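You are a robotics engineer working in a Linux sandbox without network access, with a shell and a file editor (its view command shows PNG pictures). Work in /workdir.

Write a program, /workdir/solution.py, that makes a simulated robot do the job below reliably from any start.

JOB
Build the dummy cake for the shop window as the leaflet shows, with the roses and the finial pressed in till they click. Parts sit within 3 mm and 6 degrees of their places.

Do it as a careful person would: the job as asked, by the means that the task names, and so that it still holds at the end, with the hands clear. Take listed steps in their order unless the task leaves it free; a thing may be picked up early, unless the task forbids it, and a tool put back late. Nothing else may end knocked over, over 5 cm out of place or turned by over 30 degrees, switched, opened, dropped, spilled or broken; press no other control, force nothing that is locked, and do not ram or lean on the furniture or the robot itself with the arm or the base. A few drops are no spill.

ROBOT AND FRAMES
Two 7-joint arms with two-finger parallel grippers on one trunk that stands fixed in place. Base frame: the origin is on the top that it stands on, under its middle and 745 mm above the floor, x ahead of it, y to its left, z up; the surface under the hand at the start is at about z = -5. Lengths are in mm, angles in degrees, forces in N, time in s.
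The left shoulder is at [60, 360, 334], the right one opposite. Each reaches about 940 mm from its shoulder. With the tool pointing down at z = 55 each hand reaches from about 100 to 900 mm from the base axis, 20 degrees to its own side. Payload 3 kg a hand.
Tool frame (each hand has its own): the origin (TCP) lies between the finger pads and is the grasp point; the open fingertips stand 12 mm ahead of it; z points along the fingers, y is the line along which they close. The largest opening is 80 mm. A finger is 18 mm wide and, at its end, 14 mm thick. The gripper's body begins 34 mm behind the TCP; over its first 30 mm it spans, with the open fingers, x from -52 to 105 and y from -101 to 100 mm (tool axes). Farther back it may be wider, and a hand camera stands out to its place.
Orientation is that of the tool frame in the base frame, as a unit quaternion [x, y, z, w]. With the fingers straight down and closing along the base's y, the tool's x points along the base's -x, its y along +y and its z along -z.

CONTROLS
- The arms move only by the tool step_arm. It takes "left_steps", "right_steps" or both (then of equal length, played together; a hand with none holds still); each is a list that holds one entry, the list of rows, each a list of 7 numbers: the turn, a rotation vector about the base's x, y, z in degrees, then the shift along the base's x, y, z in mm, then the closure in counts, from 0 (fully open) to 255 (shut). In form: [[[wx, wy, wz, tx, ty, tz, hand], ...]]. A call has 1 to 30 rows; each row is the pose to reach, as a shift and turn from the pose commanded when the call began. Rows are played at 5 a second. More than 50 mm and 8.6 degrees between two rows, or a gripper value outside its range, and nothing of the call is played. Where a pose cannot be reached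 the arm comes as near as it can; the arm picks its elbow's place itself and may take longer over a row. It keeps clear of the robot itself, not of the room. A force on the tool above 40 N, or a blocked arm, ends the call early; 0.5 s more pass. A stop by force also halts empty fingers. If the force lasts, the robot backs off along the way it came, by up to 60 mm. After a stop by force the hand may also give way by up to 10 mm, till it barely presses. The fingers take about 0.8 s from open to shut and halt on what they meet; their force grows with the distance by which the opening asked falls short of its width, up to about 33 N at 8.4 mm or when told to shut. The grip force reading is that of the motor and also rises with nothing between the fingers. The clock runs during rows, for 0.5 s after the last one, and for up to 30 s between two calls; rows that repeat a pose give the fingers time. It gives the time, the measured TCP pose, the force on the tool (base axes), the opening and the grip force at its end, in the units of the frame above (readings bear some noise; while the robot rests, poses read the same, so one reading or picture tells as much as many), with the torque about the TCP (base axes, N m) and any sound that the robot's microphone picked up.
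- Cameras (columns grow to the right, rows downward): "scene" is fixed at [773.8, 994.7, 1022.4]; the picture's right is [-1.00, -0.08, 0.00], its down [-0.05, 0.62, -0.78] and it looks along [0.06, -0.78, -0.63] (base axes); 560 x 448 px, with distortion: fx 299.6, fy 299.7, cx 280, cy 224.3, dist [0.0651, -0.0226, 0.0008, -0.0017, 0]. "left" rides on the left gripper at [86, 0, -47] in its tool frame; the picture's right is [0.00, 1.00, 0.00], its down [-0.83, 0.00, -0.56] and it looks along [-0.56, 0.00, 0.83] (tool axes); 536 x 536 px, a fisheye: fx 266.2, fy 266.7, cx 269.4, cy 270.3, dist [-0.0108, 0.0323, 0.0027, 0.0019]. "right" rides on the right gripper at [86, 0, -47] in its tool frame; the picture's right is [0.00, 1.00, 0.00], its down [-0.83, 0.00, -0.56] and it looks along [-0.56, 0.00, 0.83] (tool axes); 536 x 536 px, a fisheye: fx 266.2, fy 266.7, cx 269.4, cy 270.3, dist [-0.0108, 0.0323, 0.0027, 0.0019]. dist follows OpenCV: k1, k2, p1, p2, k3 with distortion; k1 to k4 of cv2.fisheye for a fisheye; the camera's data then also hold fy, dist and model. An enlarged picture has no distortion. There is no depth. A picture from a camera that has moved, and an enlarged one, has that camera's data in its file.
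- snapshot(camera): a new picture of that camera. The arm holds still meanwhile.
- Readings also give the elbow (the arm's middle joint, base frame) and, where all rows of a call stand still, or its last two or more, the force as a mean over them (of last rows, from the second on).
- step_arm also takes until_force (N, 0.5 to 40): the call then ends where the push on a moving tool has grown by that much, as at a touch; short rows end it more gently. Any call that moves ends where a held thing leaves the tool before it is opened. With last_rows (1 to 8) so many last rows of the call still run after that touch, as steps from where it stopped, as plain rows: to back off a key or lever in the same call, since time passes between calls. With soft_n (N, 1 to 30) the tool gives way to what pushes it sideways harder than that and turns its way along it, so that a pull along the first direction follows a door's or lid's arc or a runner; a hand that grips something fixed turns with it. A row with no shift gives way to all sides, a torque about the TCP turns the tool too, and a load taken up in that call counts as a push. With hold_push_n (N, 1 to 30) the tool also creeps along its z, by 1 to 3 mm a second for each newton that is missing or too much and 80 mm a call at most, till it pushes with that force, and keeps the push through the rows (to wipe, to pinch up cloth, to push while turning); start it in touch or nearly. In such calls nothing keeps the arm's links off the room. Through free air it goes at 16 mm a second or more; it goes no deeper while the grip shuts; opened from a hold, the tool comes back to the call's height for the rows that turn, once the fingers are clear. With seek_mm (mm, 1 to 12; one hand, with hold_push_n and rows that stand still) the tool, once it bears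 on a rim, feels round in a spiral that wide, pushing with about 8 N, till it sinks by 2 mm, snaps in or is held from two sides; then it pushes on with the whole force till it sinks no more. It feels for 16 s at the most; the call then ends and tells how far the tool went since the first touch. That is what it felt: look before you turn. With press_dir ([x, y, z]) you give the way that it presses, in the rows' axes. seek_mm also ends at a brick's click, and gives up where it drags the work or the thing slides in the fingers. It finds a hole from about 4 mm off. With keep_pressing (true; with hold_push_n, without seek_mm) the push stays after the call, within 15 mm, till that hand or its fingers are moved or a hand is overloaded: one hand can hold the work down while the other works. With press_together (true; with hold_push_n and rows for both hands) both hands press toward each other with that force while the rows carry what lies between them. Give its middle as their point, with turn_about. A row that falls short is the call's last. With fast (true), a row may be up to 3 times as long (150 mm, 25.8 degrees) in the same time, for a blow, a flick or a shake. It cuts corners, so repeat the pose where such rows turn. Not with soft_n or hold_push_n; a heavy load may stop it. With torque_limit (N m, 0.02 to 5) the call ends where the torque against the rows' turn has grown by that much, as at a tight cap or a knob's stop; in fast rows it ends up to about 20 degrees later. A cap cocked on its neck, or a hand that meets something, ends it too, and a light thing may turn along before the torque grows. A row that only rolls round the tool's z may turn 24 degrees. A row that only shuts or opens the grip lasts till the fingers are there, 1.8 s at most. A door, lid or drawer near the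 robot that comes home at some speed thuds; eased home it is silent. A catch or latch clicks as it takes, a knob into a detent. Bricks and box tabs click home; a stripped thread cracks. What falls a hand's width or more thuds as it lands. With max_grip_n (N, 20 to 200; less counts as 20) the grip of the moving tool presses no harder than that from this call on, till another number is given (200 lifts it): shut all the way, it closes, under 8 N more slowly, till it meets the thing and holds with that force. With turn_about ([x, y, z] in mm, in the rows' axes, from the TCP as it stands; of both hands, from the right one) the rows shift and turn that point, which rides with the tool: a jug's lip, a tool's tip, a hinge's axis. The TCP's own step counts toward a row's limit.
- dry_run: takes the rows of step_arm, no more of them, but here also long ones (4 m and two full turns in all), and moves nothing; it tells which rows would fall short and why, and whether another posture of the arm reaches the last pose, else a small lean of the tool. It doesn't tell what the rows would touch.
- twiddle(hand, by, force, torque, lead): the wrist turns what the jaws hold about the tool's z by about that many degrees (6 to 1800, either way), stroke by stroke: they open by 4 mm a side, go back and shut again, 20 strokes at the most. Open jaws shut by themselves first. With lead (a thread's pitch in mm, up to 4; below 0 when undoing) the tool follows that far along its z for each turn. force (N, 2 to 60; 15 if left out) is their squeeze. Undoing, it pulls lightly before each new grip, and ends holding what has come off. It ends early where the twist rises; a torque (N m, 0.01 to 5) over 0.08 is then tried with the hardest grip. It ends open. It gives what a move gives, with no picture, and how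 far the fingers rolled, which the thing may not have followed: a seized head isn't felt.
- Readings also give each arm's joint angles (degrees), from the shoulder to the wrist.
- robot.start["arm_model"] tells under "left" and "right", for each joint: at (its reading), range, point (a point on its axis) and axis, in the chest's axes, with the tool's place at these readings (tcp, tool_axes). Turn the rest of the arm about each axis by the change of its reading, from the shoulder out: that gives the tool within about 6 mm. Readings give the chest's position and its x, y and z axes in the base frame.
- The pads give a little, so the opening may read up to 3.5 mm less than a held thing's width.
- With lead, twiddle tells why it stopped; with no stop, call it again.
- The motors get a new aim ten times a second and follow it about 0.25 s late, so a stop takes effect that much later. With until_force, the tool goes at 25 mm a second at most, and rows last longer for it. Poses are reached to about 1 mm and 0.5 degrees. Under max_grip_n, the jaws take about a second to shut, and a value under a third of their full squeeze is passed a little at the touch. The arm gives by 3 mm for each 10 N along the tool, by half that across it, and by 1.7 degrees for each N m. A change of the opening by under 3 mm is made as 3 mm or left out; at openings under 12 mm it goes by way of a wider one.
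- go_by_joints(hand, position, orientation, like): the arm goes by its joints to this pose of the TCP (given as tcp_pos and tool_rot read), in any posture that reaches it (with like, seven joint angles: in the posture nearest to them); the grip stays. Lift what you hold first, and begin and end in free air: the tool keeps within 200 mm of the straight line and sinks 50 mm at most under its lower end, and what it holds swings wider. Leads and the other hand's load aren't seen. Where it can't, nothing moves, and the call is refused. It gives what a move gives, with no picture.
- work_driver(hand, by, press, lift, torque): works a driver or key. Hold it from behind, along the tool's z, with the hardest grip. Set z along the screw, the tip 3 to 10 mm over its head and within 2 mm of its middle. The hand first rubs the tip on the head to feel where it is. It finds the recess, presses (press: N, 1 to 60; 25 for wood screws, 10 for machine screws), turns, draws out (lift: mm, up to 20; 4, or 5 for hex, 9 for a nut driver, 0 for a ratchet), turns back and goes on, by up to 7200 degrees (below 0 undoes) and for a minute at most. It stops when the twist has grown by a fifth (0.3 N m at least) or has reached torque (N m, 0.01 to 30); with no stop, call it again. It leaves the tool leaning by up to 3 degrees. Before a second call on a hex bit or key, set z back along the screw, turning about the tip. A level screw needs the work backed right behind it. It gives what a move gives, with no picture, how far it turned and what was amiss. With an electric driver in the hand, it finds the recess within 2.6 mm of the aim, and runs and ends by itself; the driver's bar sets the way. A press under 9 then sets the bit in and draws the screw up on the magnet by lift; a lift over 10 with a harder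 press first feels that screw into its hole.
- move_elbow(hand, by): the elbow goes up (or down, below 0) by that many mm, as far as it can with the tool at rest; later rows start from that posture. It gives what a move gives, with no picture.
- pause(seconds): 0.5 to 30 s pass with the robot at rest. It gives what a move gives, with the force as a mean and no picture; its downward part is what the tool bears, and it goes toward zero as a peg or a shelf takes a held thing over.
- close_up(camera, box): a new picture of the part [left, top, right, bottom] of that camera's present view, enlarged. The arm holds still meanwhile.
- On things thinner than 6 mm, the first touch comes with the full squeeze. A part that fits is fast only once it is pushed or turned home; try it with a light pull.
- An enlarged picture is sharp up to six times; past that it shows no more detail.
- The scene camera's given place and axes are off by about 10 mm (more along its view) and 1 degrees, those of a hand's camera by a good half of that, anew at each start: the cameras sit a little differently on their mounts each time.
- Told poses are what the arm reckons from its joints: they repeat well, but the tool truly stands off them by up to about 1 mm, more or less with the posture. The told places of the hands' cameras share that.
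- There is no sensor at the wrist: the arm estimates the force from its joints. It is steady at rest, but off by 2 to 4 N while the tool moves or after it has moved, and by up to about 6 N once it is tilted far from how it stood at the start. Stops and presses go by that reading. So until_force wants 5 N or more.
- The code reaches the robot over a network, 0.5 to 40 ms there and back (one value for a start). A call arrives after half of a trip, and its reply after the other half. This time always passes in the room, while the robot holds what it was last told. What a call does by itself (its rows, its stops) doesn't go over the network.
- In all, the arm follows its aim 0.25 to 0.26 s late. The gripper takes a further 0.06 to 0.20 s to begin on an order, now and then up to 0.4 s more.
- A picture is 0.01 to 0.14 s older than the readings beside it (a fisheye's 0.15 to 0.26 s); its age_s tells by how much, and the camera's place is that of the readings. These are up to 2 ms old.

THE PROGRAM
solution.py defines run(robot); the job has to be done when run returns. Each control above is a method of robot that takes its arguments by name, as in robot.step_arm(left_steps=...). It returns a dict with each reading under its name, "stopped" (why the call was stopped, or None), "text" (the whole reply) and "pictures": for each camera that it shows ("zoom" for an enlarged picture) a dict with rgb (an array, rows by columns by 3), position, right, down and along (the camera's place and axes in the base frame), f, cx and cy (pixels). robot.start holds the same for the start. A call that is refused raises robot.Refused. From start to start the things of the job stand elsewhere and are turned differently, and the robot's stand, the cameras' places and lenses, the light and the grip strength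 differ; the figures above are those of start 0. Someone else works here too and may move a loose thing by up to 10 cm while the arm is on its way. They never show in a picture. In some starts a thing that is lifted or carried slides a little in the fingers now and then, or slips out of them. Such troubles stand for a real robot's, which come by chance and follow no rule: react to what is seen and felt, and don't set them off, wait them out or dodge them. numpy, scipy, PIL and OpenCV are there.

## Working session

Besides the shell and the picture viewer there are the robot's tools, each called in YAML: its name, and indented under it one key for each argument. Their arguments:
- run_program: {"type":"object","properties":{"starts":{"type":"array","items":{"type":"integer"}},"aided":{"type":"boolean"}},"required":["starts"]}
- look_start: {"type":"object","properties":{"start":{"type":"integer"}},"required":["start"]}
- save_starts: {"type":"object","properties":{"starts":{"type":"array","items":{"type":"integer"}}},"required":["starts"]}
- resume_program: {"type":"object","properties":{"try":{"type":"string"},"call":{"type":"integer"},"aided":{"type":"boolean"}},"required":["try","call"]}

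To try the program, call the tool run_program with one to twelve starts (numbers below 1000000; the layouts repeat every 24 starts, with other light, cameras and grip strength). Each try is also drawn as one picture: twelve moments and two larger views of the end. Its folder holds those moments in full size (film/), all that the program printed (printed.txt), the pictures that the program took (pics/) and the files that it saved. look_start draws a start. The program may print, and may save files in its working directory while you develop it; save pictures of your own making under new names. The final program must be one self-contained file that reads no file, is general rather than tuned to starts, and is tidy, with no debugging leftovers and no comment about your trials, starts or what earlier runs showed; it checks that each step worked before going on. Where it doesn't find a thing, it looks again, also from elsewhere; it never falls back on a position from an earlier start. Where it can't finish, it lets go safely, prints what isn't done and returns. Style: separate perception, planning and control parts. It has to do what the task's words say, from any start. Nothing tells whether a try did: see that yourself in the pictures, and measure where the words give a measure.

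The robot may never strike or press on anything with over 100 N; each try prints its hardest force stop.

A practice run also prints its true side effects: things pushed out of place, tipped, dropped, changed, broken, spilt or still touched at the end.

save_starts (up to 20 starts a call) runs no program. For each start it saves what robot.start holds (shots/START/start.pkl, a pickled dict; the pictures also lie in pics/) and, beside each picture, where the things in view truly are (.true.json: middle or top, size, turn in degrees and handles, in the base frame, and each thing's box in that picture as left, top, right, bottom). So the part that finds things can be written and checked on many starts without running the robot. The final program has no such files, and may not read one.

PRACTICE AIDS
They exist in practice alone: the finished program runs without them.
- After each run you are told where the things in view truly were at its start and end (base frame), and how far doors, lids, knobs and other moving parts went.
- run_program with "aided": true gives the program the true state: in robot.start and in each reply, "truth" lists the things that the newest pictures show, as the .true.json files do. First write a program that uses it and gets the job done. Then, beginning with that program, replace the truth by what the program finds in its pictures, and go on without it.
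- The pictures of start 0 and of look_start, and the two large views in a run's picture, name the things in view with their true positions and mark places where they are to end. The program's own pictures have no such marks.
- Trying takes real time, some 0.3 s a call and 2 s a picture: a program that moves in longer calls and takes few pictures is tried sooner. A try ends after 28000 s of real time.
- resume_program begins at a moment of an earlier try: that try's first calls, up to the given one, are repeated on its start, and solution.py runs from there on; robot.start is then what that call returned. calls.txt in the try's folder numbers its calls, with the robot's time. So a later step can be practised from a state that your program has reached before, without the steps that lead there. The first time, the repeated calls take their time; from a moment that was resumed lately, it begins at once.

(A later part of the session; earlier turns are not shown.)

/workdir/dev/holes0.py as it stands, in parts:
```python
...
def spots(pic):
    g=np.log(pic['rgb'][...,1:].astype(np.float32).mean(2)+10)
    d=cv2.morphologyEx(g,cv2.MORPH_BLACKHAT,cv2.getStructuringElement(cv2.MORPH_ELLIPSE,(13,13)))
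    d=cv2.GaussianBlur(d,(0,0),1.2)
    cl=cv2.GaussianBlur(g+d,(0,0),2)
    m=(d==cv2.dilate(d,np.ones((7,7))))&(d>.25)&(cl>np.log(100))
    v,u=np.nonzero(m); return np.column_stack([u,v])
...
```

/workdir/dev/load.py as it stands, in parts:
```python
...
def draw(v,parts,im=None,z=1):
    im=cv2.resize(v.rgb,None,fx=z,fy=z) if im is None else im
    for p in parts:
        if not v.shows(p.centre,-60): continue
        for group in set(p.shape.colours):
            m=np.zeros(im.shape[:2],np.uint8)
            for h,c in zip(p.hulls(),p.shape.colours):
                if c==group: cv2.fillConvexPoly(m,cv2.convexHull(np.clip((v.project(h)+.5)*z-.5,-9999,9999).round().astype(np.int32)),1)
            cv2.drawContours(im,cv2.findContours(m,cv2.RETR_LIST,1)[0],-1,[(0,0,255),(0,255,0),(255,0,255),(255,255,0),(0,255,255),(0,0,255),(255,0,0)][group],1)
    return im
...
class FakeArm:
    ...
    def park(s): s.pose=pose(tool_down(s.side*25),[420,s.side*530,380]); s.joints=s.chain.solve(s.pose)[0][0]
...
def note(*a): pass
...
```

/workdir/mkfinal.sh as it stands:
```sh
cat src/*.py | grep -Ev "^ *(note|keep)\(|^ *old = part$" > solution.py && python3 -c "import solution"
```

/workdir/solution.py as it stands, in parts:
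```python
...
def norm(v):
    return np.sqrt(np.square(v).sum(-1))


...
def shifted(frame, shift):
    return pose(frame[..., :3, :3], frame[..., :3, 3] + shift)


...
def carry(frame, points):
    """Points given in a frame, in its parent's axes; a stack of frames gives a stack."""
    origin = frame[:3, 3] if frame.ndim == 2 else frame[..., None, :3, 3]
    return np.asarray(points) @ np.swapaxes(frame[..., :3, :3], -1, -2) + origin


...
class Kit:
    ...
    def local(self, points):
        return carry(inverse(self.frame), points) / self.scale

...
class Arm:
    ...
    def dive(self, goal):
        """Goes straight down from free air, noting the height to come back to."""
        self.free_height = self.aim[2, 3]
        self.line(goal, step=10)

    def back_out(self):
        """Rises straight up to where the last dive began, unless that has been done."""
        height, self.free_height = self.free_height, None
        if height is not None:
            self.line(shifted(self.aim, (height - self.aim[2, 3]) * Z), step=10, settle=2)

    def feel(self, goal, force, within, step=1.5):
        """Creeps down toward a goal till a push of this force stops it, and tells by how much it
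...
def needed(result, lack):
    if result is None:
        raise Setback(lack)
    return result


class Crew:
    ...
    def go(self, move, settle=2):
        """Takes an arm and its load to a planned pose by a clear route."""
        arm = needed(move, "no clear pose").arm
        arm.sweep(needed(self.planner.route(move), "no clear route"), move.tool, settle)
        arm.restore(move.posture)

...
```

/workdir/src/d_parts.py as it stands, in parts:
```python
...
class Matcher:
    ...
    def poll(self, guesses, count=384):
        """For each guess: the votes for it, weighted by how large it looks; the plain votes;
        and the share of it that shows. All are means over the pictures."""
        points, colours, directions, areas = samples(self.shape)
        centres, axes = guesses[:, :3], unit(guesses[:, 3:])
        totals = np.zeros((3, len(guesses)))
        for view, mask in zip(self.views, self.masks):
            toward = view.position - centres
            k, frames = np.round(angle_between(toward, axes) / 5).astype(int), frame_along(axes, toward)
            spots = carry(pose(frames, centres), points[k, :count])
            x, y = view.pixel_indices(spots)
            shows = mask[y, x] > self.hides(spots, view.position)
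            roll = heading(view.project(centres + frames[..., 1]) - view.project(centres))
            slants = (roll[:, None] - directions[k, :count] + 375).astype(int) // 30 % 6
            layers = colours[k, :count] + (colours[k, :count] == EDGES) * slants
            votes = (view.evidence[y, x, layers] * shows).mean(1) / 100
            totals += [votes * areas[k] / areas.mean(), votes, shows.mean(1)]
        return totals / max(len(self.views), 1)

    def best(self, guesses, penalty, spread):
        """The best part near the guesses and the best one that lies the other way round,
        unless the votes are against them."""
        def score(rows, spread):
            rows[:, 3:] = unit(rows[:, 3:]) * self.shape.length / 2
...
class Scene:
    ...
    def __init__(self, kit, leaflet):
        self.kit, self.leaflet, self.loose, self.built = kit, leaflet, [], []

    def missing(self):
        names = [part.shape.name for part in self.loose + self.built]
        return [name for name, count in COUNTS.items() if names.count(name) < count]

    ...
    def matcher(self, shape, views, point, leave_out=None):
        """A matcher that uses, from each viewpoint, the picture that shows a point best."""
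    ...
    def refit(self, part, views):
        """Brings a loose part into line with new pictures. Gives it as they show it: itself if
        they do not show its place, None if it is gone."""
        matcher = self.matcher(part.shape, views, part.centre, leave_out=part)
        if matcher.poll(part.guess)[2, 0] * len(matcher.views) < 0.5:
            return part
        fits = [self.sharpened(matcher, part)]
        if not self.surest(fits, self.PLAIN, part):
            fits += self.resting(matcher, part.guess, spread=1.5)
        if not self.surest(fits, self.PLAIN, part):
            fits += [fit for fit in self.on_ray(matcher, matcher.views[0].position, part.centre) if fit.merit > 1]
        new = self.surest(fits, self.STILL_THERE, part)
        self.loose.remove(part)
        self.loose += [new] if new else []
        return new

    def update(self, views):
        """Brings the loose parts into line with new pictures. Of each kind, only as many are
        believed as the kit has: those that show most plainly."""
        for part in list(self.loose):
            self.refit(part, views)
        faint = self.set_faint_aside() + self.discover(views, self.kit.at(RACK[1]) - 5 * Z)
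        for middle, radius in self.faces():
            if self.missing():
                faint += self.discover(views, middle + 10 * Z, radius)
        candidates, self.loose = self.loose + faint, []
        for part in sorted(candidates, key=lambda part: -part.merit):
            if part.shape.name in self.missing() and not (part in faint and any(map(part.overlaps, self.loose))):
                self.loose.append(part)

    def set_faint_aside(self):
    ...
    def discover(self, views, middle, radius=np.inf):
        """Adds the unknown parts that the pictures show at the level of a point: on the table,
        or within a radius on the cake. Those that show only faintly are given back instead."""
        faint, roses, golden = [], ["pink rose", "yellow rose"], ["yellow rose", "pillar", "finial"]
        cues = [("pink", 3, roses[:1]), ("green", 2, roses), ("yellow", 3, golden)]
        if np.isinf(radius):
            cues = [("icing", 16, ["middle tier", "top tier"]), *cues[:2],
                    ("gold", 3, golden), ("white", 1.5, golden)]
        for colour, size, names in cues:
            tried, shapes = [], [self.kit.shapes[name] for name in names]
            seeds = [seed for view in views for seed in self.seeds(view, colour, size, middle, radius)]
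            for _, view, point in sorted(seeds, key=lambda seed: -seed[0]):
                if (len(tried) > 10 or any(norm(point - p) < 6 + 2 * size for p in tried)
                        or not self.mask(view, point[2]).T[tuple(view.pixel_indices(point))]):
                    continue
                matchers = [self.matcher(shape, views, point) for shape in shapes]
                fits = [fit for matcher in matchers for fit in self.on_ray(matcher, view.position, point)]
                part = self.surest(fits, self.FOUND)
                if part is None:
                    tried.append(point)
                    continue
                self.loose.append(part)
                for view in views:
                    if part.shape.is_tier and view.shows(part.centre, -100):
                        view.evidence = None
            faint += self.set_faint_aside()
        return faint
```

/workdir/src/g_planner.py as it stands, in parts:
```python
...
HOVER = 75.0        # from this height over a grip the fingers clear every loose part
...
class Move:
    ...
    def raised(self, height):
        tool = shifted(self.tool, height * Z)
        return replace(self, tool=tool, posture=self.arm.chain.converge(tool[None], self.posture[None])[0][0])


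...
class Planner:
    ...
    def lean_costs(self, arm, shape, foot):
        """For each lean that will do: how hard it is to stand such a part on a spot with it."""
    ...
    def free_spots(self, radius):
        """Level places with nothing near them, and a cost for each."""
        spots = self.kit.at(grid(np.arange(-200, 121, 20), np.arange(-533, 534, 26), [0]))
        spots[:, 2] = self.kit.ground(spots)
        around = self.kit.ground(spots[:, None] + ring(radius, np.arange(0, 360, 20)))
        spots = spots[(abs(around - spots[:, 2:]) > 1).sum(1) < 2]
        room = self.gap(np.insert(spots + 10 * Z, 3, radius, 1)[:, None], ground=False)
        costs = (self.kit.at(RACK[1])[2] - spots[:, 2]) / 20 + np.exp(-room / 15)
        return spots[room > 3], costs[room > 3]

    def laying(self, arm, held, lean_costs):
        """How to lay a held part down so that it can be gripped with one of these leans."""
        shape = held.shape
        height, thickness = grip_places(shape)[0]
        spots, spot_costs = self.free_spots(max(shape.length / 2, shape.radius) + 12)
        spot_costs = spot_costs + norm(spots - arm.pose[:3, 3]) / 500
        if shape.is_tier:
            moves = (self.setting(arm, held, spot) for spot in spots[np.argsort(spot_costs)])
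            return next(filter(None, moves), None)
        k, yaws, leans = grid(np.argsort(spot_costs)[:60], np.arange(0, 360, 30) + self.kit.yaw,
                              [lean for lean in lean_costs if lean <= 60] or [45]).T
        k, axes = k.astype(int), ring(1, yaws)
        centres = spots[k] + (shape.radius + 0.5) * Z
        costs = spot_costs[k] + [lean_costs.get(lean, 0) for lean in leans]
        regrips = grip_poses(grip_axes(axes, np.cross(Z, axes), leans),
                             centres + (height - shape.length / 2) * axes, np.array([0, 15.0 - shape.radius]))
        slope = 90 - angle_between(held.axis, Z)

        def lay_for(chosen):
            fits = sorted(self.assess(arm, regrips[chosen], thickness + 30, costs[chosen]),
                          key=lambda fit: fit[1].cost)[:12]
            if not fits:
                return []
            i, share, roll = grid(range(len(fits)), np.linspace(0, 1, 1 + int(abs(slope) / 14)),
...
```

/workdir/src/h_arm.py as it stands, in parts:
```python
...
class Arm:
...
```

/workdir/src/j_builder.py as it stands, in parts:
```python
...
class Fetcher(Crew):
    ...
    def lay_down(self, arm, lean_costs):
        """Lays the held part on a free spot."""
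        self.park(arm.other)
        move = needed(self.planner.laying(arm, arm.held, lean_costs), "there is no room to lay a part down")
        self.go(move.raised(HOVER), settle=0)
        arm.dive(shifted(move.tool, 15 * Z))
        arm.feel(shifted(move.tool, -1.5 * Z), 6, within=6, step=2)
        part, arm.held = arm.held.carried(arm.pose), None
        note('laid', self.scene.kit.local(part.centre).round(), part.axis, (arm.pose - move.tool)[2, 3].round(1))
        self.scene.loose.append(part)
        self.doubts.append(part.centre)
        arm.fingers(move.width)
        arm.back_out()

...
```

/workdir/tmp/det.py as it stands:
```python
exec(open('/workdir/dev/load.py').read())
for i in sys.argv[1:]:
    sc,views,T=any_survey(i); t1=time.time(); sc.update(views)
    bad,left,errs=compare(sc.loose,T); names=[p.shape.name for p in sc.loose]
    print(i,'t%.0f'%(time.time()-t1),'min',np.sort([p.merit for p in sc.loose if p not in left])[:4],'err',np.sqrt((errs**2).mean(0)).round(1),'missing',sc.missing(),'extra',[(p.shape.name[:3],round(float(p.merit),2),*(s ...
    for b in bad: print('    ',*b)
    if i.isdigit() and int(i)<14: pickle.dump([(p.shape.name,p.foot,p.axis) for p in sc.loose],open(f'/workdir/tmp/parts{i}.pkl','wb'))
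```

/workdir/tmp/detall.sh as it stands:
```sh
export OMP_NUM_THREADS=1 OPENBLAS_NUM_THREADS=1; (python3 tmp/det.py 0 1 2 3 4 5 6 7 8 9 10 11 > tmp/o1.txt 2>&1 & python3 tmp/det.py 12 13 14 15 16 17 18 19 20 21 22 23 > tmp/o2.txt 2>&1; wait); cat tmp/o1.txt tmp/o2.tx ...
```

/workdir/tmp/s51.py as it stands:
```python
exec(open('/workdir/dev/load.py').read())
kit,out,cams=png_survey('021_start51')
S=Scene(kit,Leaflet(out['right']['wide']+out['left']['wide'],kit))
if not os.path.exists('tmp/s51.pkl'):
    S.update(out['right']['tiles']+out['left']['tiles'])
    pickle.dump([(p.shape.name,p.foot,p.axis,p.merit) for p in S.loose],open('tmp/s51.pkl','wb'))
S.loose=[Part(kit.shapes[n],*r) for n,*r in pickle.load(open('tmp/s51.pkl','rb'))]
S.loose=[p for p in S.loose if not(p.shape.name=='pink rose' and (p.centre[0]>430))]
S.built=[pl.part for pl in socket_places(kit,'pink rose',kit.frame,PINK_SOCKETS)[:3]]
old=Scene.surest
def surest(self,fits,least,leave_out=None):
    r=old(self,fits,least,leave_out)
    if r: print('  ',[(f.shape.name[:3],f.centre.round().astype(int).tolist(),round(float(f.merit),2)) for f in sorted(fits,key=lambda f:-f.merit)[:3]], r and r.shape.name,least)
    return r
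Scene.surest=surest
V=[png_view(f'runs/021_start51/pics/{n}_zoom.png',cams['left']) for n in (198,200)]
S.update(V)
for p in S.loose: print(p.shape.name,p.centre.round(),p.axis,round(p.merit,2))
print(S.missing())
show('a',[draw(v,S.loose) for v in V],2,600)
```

View /workdir/tmp/a.png

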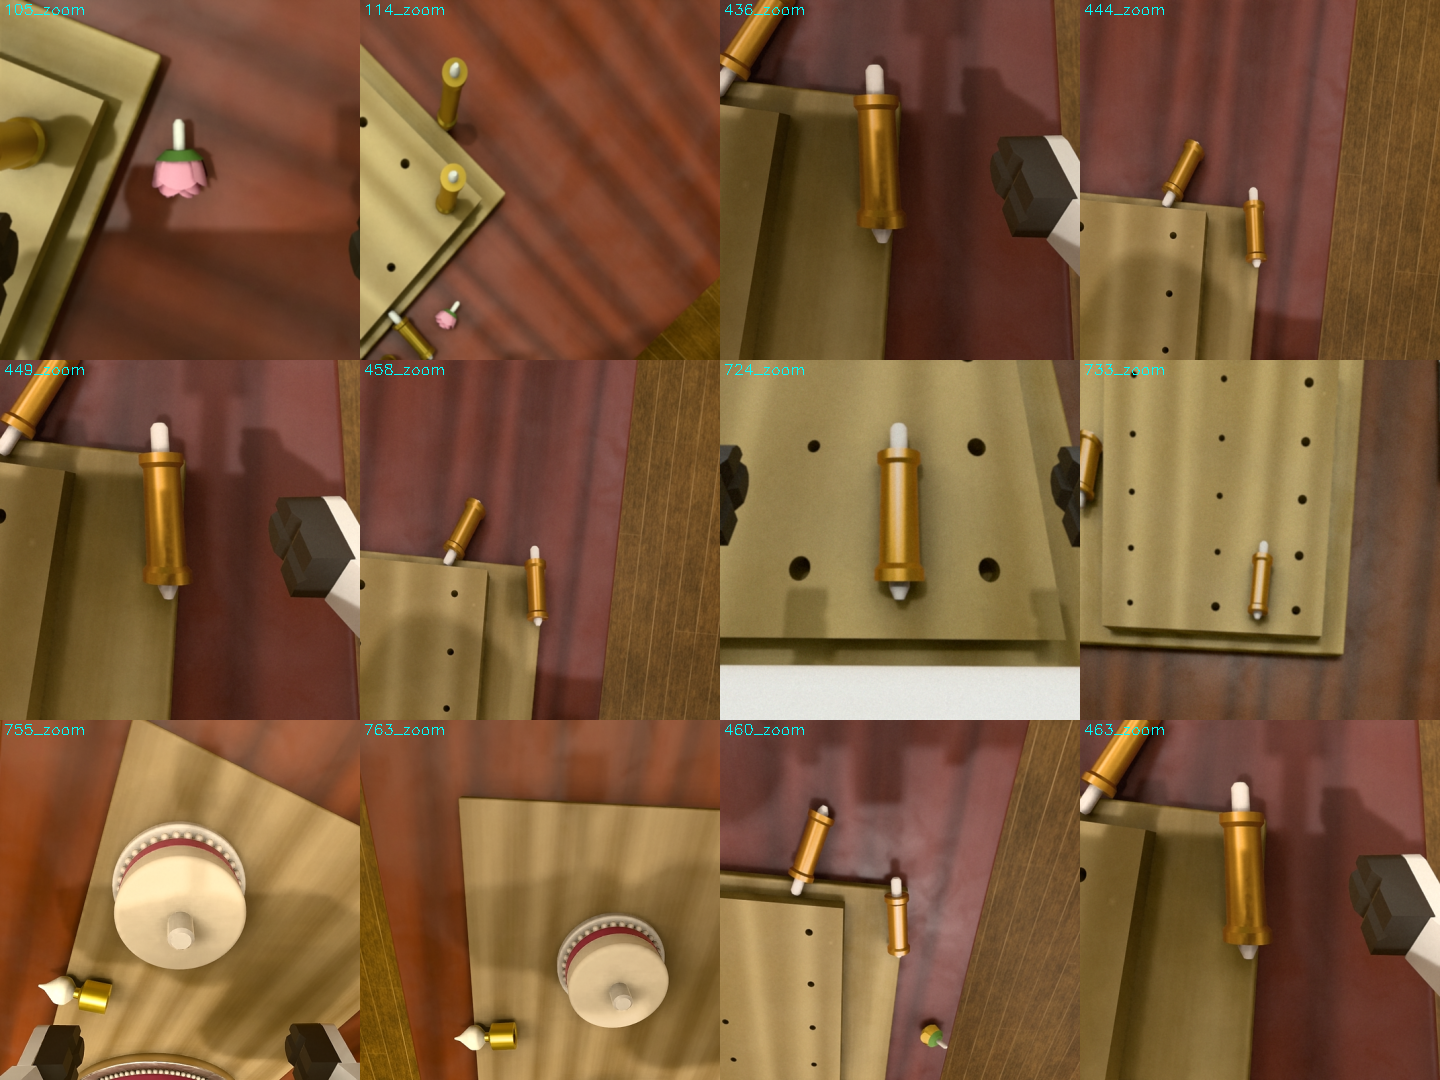

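```bash
cd /workdir; cp -r src tmp/src_021; python3 - <<'E'
def edit(f,a,b):
    s=open(f).read(); assert s.count(a)==1,(f,a,s.count(a)); open(f,'w').write(s.replace(a,b))
d='src/d_parts.py'
edit(d,'''        return totals / max(len(self.views), 1)
''','''        return totals / max(len(self.views), 1)

    def sightings(self, part):
        """How many whole views of a part the pictures add up to."""
        return self.poll(part.guess)[2, 0] * len(self.views)
''')
edit(d,'''        if matcher.poll(part.guess)[2, 0] * len(matcher.views) < 0.5:''','''        if matcher.sightings(part) < 0.5:''')
edit(d,'''        self.kit, self.leaflet, self.loose, self.built = kit, leaflet, [], []
''','''        self.kit, self.leaflet, self.loose, self.built = kit, leaflet, [], []
        self.strays = []        # points where something was seen or felt that is no known part
''')
edit(d,'''            if part.shape.name in self.missing() and not (part in faint and any(map(part.overlaps, self.loose))):
                self.loose.append(part)
''','''            if part in faint and any(map(part.overlaps, self.loose)):
                continue
            if part.shape.name in self.missing():
                self.loose.append(part)
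            else:
                self.strays.append(part.centre)
''')
edit(d,'''                    continue
                self.loose.append(part)
                for view in views:''','''                    continue
                part.merit -= 0.25 * max(0, 1.6 - matchers[shapes.index(part.shape)].sightings(part))
                self.loose.append(part)
                for view in views:''')
edit(d,'''        or within a radius on the cake. Those that show only faintly are given back instead."""''',
'''        or within a radius on the cake. Those that show only faintly are given back instead.
        One that is much hidden loses merit, as a scrap of shadow may fit it."""''')
g='src/g_planner.py'
edit(g,'''        return spots[room > 3], costs[room > 3]''','''        costs += 8 * np.any([norm((spots - stray)[:, :2]) < radius + 15 for stray in self.scene.strays], axis=0)
        return spots[room > 3], costs[room > 3]''')
edit(g,'''        """How to lay a held part down so that it can be gripped with one of these leans."""''',
'''        """How to lay a held part down so that it can be gripped with one of these leans, and
        well back from the table's far edge in case it rolls."""''')
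edit(g,'''        costs = spot_costs[k] + [lean_costs.get(lean, 0) for lean in leans]
''','''        costs = spot_costs[k] + [lean_costs.get(lean, 0) for lean in leans]
        costs += (np.maximum(self.kit.local(centres)[:, 0], 0) / 60) ** 2
''')
j='src/j_builder.py'
edit(j,'''        """Lays the held part on a free spot."""
        self.park(arm.other)
        move = needed(self.planner.laying(arm, arm.held, lean_costs), "there is no room to lay a part down")
        self.go(move.raised(HOVER), settle=0)
        arm.dive(shifted(move.tool, 15 * Z))
        arm.feel(shifted(move.tool, -1.5 * Z), 6, within=6, step=2)
''','''        """Lays the held part on a free spot, or on a second one if it meets something over the
        first. If it stops early there too, it only hangs lower in the fingers than was thought."""
        self.park(arm.other)
        for second in False, True:
            move = needed(self.planner.laying(arm, arm.held, lean_costs), "there is no room to lay a part down")
            self.go(move.raised(HOVER), settle=0)
            arm.dive(shifted(move.tool, 25 * Z))
            if arm.feel(shifted(move.tool, -1.5 * Z), 6, within=6, step=2) < 9 or second:
                break
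            note('BLOCKED', (arm.pose - move.tool)[2, 3].round(1))
            spot = carry(move.tool, arm.held.centre)
            self.scene.strays.append(spot)
            self.doubts.append(spot)
            arm.back_out()
''')
E
python3 tmp/s51.py | grep -v '^   '; cat tmp/simall.sh; sed -n '/^def any_survey/,/^def /p' dev/load.py | head -30; nproc
```

```text
finial [ 676. -266.   21.] [-0.54 -0.84 -0.01] 1.33
pillar [699.  83.  17.] [-0.1   0.99  0.01] 1.31
yellow rose [723. 138.  17.] [0.16 0.85 0.5 ] 1.31
pink rose [423. 225.  12.] [-0.02  0.01 -1.  ] 1.31
pink rose [512. 228.  35.] [-0.5   0.86 -0.02] 1.29
yellow rose [799. 132.   3.] [-0.67 -0.54  0.51] 1.24
pillar [391. 118.   4.] [1.   0.04 0.01] 1.24
pink rose [410.  -8.   4.] [0.89 0.07 0.45] 1.24
middle tier [ 542. -354.   46.] [-0.  0.  1.] 1.22
top tier [ 732. -443.   37.] [ 0.2  -0.    0.98] 1.22
pillar [746.  -2.  10.] [-0.95  0.03  0.3 ] 1.18
pillar [500. 107.  43.] [ 0.01 -0.01  1.  ] 1.17
pillar [501. 156.  44.] [ 0.01 -0.    1.  ] 1.16
yellow rose [659. 248.  27.] [ 0.01 -0.02  1.  ] 1.14
pillar [577. 292.  29.] [-0.  0.  1.] 1.08
[]
export OMP_NUM_THREADS=1 OPENBLAS_NUM_THREADS=1; echo ${@:-0 1 2 3 4 5 6 7 8 9 10 11 12 13} | xargs -n1 -P2 sh -c 'timeout 150 python3 tmp/sim.py $0 2>&1 || echo $0 TIMEOUT' | sort -n | cut -c1-300
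def any_survey(i):
    if str(i).isdigit() and int(i)<14: return scene_of(int(i))
    run=f'017_start{i}' if str(i).isdigit() else i
    sc,pl,arms=state(run,last_state(run)); sc.loose=[]; sc.built=[]
    R=[r for r in some_records(run,70) if 'set_up' in r['who'] and 'close_view' in r['who']]; views=[]
    for h in 'right','left':
        L=[r for r in R if r['hand']==h][-14:]; views+=[view_of(r,arms) for r in L[1:5]+L[6:10]]
    T=max((r['truth'] for r in R if r['truth']),key=len)
    return sc,views,T
def png_views(run):
2
```

```bash
cd /workdir; bash tmp/detall.sh > tmp/det_after.txt 2>&1; cut -c1-170 tmp/det_after.txt
```

```text
0 t45 min [1.08 1.12 1.17 1.18] err [1.1 0.6 0.6 1.5] missing [] extra [(yel, 1.36), (fin, 1.34)]
1 t34 min [1.15 1.16 1.22 1.24] err [0.4 0.6 0.6 1.7] missing [] extra [(fin, 1.41), (yel, 1.34)]
2 t32 min [1.14 1.14 1.16 1.18] err [0.5 0.6 1.2 1.5] missing [] extra [(fin, 1.23), (yel, 1.1)]
3 t46 min [1.02 1.2  1.22 1.22] err [0.6 0.7 1.3 2.5] missing [] extra [(fin, 1.38), (yel, 1.31)]
4 t49 min [0.96 1.16 1.19 1.19] err [0.5 0.3 0.5 1.2] missing [] extra [(fin, 1.31), (yel, 1.21)]
5 t60 min [0.85 1.14 1.14 1.15] err [1.  0.9 1.2 2. ] missing [] extra [(fin, 1.37), (yel, 1.26)]
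     pillar [419, 57, 18.0] [-1.8, 0.4, -3.0] 50 5 1.14
6 t33 min [1.15 1.2  1.21 1.23] err [0.4 0.9 0.8 1.1] missing [] extra [(fin, 1.43), (yel, 1.27)]
7 t50 min [1.05 1.06 1.06 1.1 ] err [0.8 0.8 0.9 1.9] missing [] extra [(fin, 1.36), (yel, 1.24)]
8 t36 min [1.17 1.19 1.19 1.22] err [0.8 0.4 0.7 1.3] missing [] extra [(fin, 1.3), (yel, 1.23)]
9 t34 min [1.09 1.1  1.11 1.17] err [0.6 0.7 0.8 1.1] missing [] extra [(fin, 1.36), (yel, 1.24)]
10 t43 min [0.84 0.99 1.14 1.17] err [0.4 0.4 0.8 1. ] missing [] extra [(fin, 1.46), (yel, 1.3)]
11 t47 min [1.19 1.19 1.2  1.24] err [0.6 0.4 0.8 2. ] missing [] extra [(fin, 1.4), (yel, 1.32)]
12 t37 min [1.12 1.14 1.17 1.19] err [0.6 0.7 0.6 2.5] missing [] extra [(fin, 1.36), (yel, 1.27)]
13 t47 min [0.96 1.06 1.09 1.14] err [0.6 0.6 0.8 2.2] missing [] extra [(fin, 1.37), (yel, 1.27)]
14 t32 min [1.12 1.14 1.15 1.17] err [0.6 0.5 0.6 1.6] missing [] extra [(yel, 1.36), (fin, 1.23)]
15 t43 min [0.98 1.12 1.12 1.16] err [1.9 0.8 2.1 3.1] missing [] extra [(fin, 1.41), (yel, 1.18)]
     pillar [654, 365, 7.0] [2.8, 0, -3.1] 90 0 1.27
     pillar [551, 370, 7.0] [2.1, 0.4, -3.7] 90 0 1.28
     pillar [715, 407, 7.0] [2.7, -0.1, -2.7] 90 0 1.25
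     pink rose [710, 299, 22.0] [2.4, 0.1, -2.8] 90 -1 1.26
     pink rose [728, 260, 22.0] [2.9, -1.1, -2.4] 90 -7 1.12
     yellow rose [512, 456, 9.0] [1.9, 1.1, -2.8] 90 -7 1.31
16 t58 min [0.91 0.97 1.   1.  ] err [1.9 0.5 1.  1.8] missing [] extra [(fin, 1.32), (yel, 1.02)]
     pink rose [684, 345, 24.0] [4, -0.4, -0.2] 90 3 1.0
     pink rose [587, 398, 11.0] [3.5, -0.4, -0.4] 90 -1 0.91
     pink rose [697, 252, 24.0] [3.4, 0.2, -1.1] 90 -2 0.97
17 t37 min [1.16 1.2  1.21 1.23] err [0.4 0.7 0.6 1.3] missing [] extra [(fin, 1.43), (yel, 1.34)]
18 t67 min [0.85 0.99 1.05 1.06] err [0.4 0.8 0.6 0.8] missing [] extra [(yel, 1.29), (fin, 1.24)]
19 t58 min [1.08 1.1  1.13 1.14] err [0.4 0.5 1.1 1.4] missing [] extra [(fin, 1.35), (yel, 1.34)]
20 t31 min [1.04 1.1  1.11 1.18] err [0.7 0.5 0.8 1.4] missing [] extra [(yel, 1.31), (fin, 1.24)]
21 t53 min [1.1  1.14 1.18 1.21] err [0.7 0.6 0.6 2.1] missing [] extra [(fin, 1.42), (yel, 1.25)]
22 t47 min [1.04 1.05 1.07 1.12] err [0.4 0.6 0.7 1.9] missing [] extra [(yel, 1.21), (fin, 1.16)]
23 t60 min [0.88 0.91 0.94 0.98] err [1.8 1.  1.7 5.1] missing [] extra [(fin, 1.37), (yel, 1.32)]
     pillar [517, 289, 6.0] [1.5, -2, 5.3] 90 0 0.91
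     yellow rose [704, 62, 19.0] [6, 2, 2.2] 61 -18 1.13
```

```bash
cd /workdir; sh tmp/simall.sh 1 3 5 7; tail -22 tmp/sim.py; cat tmp/ends.py
```

```text
1 cpu35 t970 ..pin30=8 pin0=10 .pin-9s-34=12 .pin-35s-31=13 ......yel-172s20=11 .yel-30=14 ...pil180=10 ..fin0=9 .
3 cpu33 t832 ...pin60=11 pin45=13 pin-45=14 pin-22s7=12 ..........pil180s-90=14 ...
5 cpu41 t1049 ..pin30=9 pin1s-5=10 .pin-15=11 .pin-30=15 ......yel170s38=13 .yel-45=14 yel-150=11 .pil180=11 .pil0s-90=14 .pil-122s-90=15 ...
7 cpu40 t1014 .pin180=10 .pin30=11 pin180=11 .pin178s-45=12 .pin-8s63=13 .....yel0=9 .yel177s-47=12 .yel-45=12 ...pil153s-90=14 ..fin-165=11 .
Arm.press=press
Scene.refit=lambda s,p,v:setattr(p,"merit",1.3) or p
def update(s,views):
    for p in s.loose:
        if p not in s.first and not p.shape.is_tier:
            c=p.centre; z=p.axis[2]; z=0 if z>-.5 or not p.shape.is_rose else -.78 if z>-.95 else -.999
            p.axis=unit(p.axis*[1,1,0])*(1-z*z)**.5+z*Z; c[2]-=hover(p.shape,s.ground,np.r_[c,p.axis][None])[0]; p.foot=c-p.axis*p.shape.length/2
Scene.update=update
fit_held=lambda p,*a:(p,1); fit_placed=fit_held; cross_check=lambda p,*a:p; displacement=lambda *a:np.zeros(3)
def top_face(t,v): return pose(turn(Z,b.scene.kit.yaw if t in b.scene.built else 37*i),t.at(t.shape.seat))
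underside=top_face
import signal
def _t(*a):
    import traceback; print(i,"TIMEOUT",*OUT,[f.name for f in traceback.extract_stack()][2:9],[(p.shape.name[:3],*b.scene.kit.local(p.centre)[:2].round().tolist()) for p in b.scene.loose],flush=True); os._exit(0)
signal.signal(signal.SIGTERM,_t)
for i in map(int,sys.argv[1:]):
    r=Rob(); r.t=0; r.start=pickle.load(open(f'/workdir/runs/{SURVEYS[i]}/pics.pkl','rb')); b=Builder(r); r.arms={a.name:a for a in b.arms}; OUT.clear(); t0=time.time()
    def su(): b.scene,b.planner,_=planning(i); b.scene.first=list(b.scene.loose); [setattr(p,"merit",1.3) for p in b.scene.loose]
    b.set_up=su
    try: b.build()
    except Setback as e: OUT.append('FAILED')
    print(i,'cpu%.0f t%.0f'%(time.time()-t0,r.t),' '.join(o for k,o in enumerate(OUT) if o=='.' or o!=OUT[k-1]).replace('. ','.'),flush=True)
import cv2,glob,sys,numpy as np
ims=[]
for d in sorted(glob.glob(f'/workdir/runs/{sys.argv[1]}_*')):
    a=cv2.imread(sorted(glob.glob(d+'/film/*'))[-1])
    c=cv2.resize(a[170:280,370:455],None,fx=3.6,fy=3.6,interpolation=cv2.INTER_CUBIC)
    cv2.putText(c,d[-2:],(3,18),0,0.7,(255,255,0),2); ims.append(c)
while len(ims)%5: ims.append(0*ims[0])
cv2.imwrite('/workdir/tmp/a.png',np.vstack([np.hstack(ims[i:i+5]) for i in range(0,len(ims),5)]))
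```

```bash
cd /workdir; python3 - <<'E'
s=open('tmp/sim.py').read()
s=s.replace('import signal','''_feel=Arm.feel; N=[0]
def feel(a,goal,force,within,step=1.5):
    r=_feel(a,goal,force,within,step)
    if sys._getframe(1).f_code.co_name=='lay_down':
        N[0]+=1; print('lay',b.scene.kit.local(goal[:3,3]).round(),'blocked' if N[0] in(1,3,4) else '')
        if N[0] in(1,3,4): return 15
    return r
Arm.feel=feel
import signal''')
open('tmp/sim2.py','w').write(s)
E
python3 tmp/sim2.py 3; python3 tmp/ends.py 021
```

```text
lay [-60. 351. -44.] blocked
lay [ 20. 325. -44.] 
lay [ 21. 323. -44.] blocked
lay [ 22. 274. -44.] blocked
lay [-60. 223. -45.] 
3 cpu36 t878 ...pin60=11 pin45=13 pin-45=14 pin-150=10 ..........pil180s-90=14 ...
```

View /workdir/tmp/a.png

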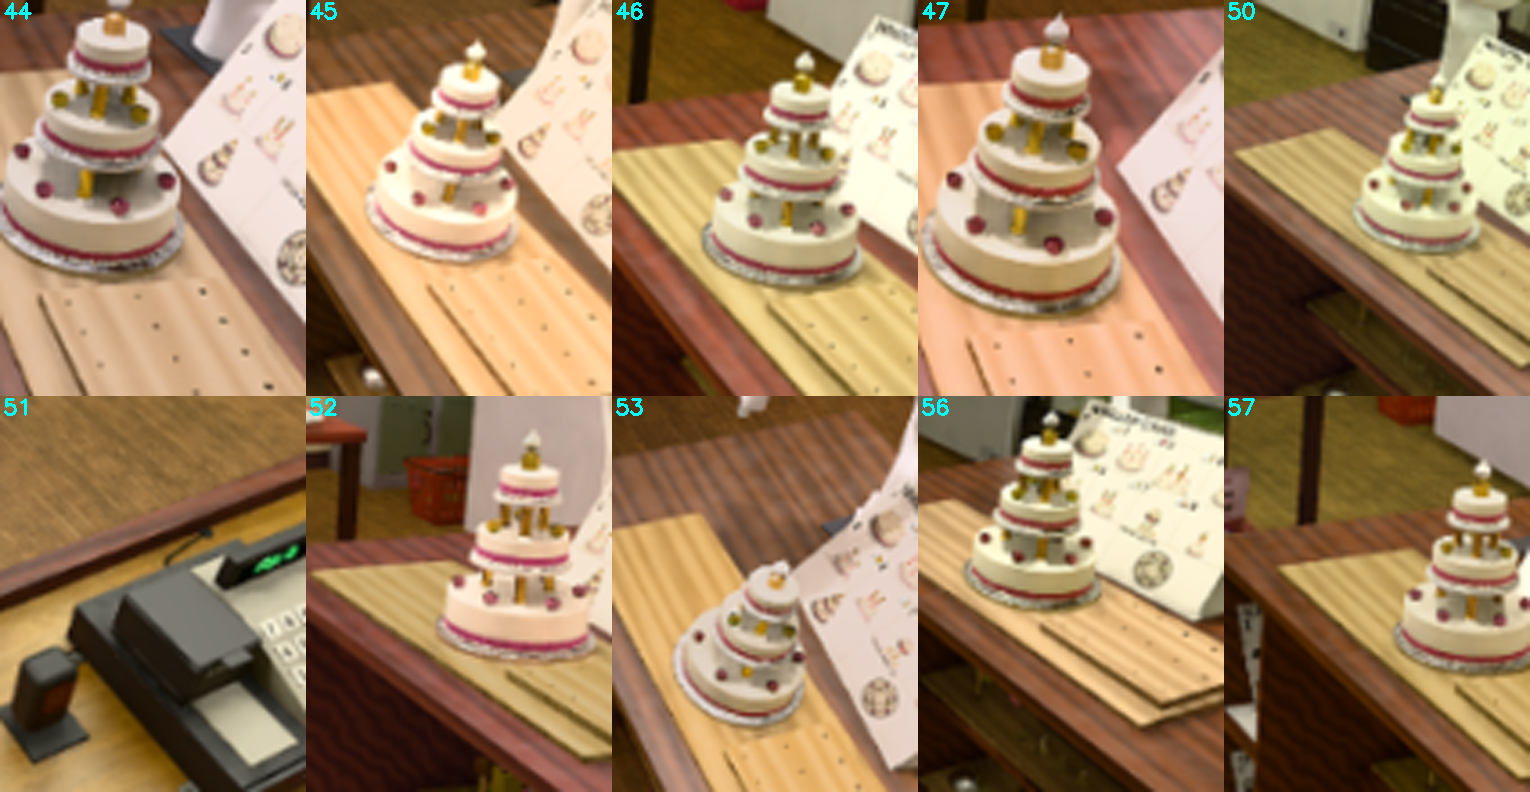

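```bash
cd /workdir; sh mkfinal.sh; cp solution.py tmp/final_024.py; diff tmp/final_021.py solution.py; python3 -m pyflakes solution.py 2>&1 | head; grep -nE "note\(|keep\(|dump\(|truth|open\(" solution.py; awk 'length>120' solution.py | wc -l
```

```text
659a660,663
>     def sightings(self, part):
>         """How many whole views of a part the pictures add up to."""
>         return self.poll(part.guess)[2, 0] * len(self.views)
> 
821a826
>         self.strays = []        # points where something was seen or felt that is no known part
904c909
<         if matcher.poll(part.guess)[2, 0] * len(matcher.views) < 0.5:
---
>         if matcher.sightings(part) < 0.5:
927c932,934
<             if part.shape.name in self.missing() and not (part in faint and any(map(part.overlaps, self.loose))):
---
>             if part in faint and any(map(part.overlaps, self.loose)):
>                 continue
>             if part.shape.name in self.missing():
928a936,937
>             else:
>                 self.strays.append(part.centre)
948c957,958
<         or within a radius on the cake. Those that show only faintly are given back instead."""
---
>         or within a radius on the cake. Those that show only faintly are given back instead.
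>         One that is much hidden loses merit, as a scrap of shadow may fit it."""
966a977
>                 part.merit -= 0.25 * max(0, 1.6 - matchers[shapes.index(part.shape)].sightings(part))
1517a1529
>         costs += 8 * np.any([norm((spots - stray)[:, :2]) < radius + 15 for stray in self.scene.strays], axis=0)
1521c1533,1534
<         """How to lay a held part down so that it can be gripped with one of these leans."""
---
>         """How to lay a held part down so that it can be gripped with one of these leans, and
>         well back from the table's far edge in case it rolls."""
1533a1547
>         costs += (np.maximum(self.kit.local(centres)[:, 0], 0) / 60) ** 2
2011c2025,2026
<         """Lays the held part on a free spot."""
---
>         """Lays the held part on a free spot, or on a second one if it meets something over the
>         first. If it stops early there too, it only hangs lower in the fingers than was thought."""
2013,2016c2028,2037
<         move = needed(self.planner.laying(arm, arm.held, lean_costs), "there is no room to lay a part down")
<         self.go(move.raised(HOVER), settle=0)
<         arm.dive(shifted(move.tool, 15 * Z))
<         arm.feel(shifted(move.tool, -1.5 * Z), 6, within=6, step=2)
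---
>         for second in False, True:
>             move = needed(self.planner.laying(arm, arm.held, lean_costs), "there is no room to lay a part down")
>             self.go(move.raised(HOVER), settle=0)
>             arm.dive(shifted(move.tool, 25 * Z))
>             if arm.feel(shifted(move.tool, -1.5 * Z), 6, within=6, step=2) < 9 or second:
>                 break
>             spot = carry(move.tool, arm.held.centre)
>             self.scene.strays.append(spot)
>             self.doubts.append(spot)
>             arm.back_out()
python3.13: No module named pyflakes
0
```

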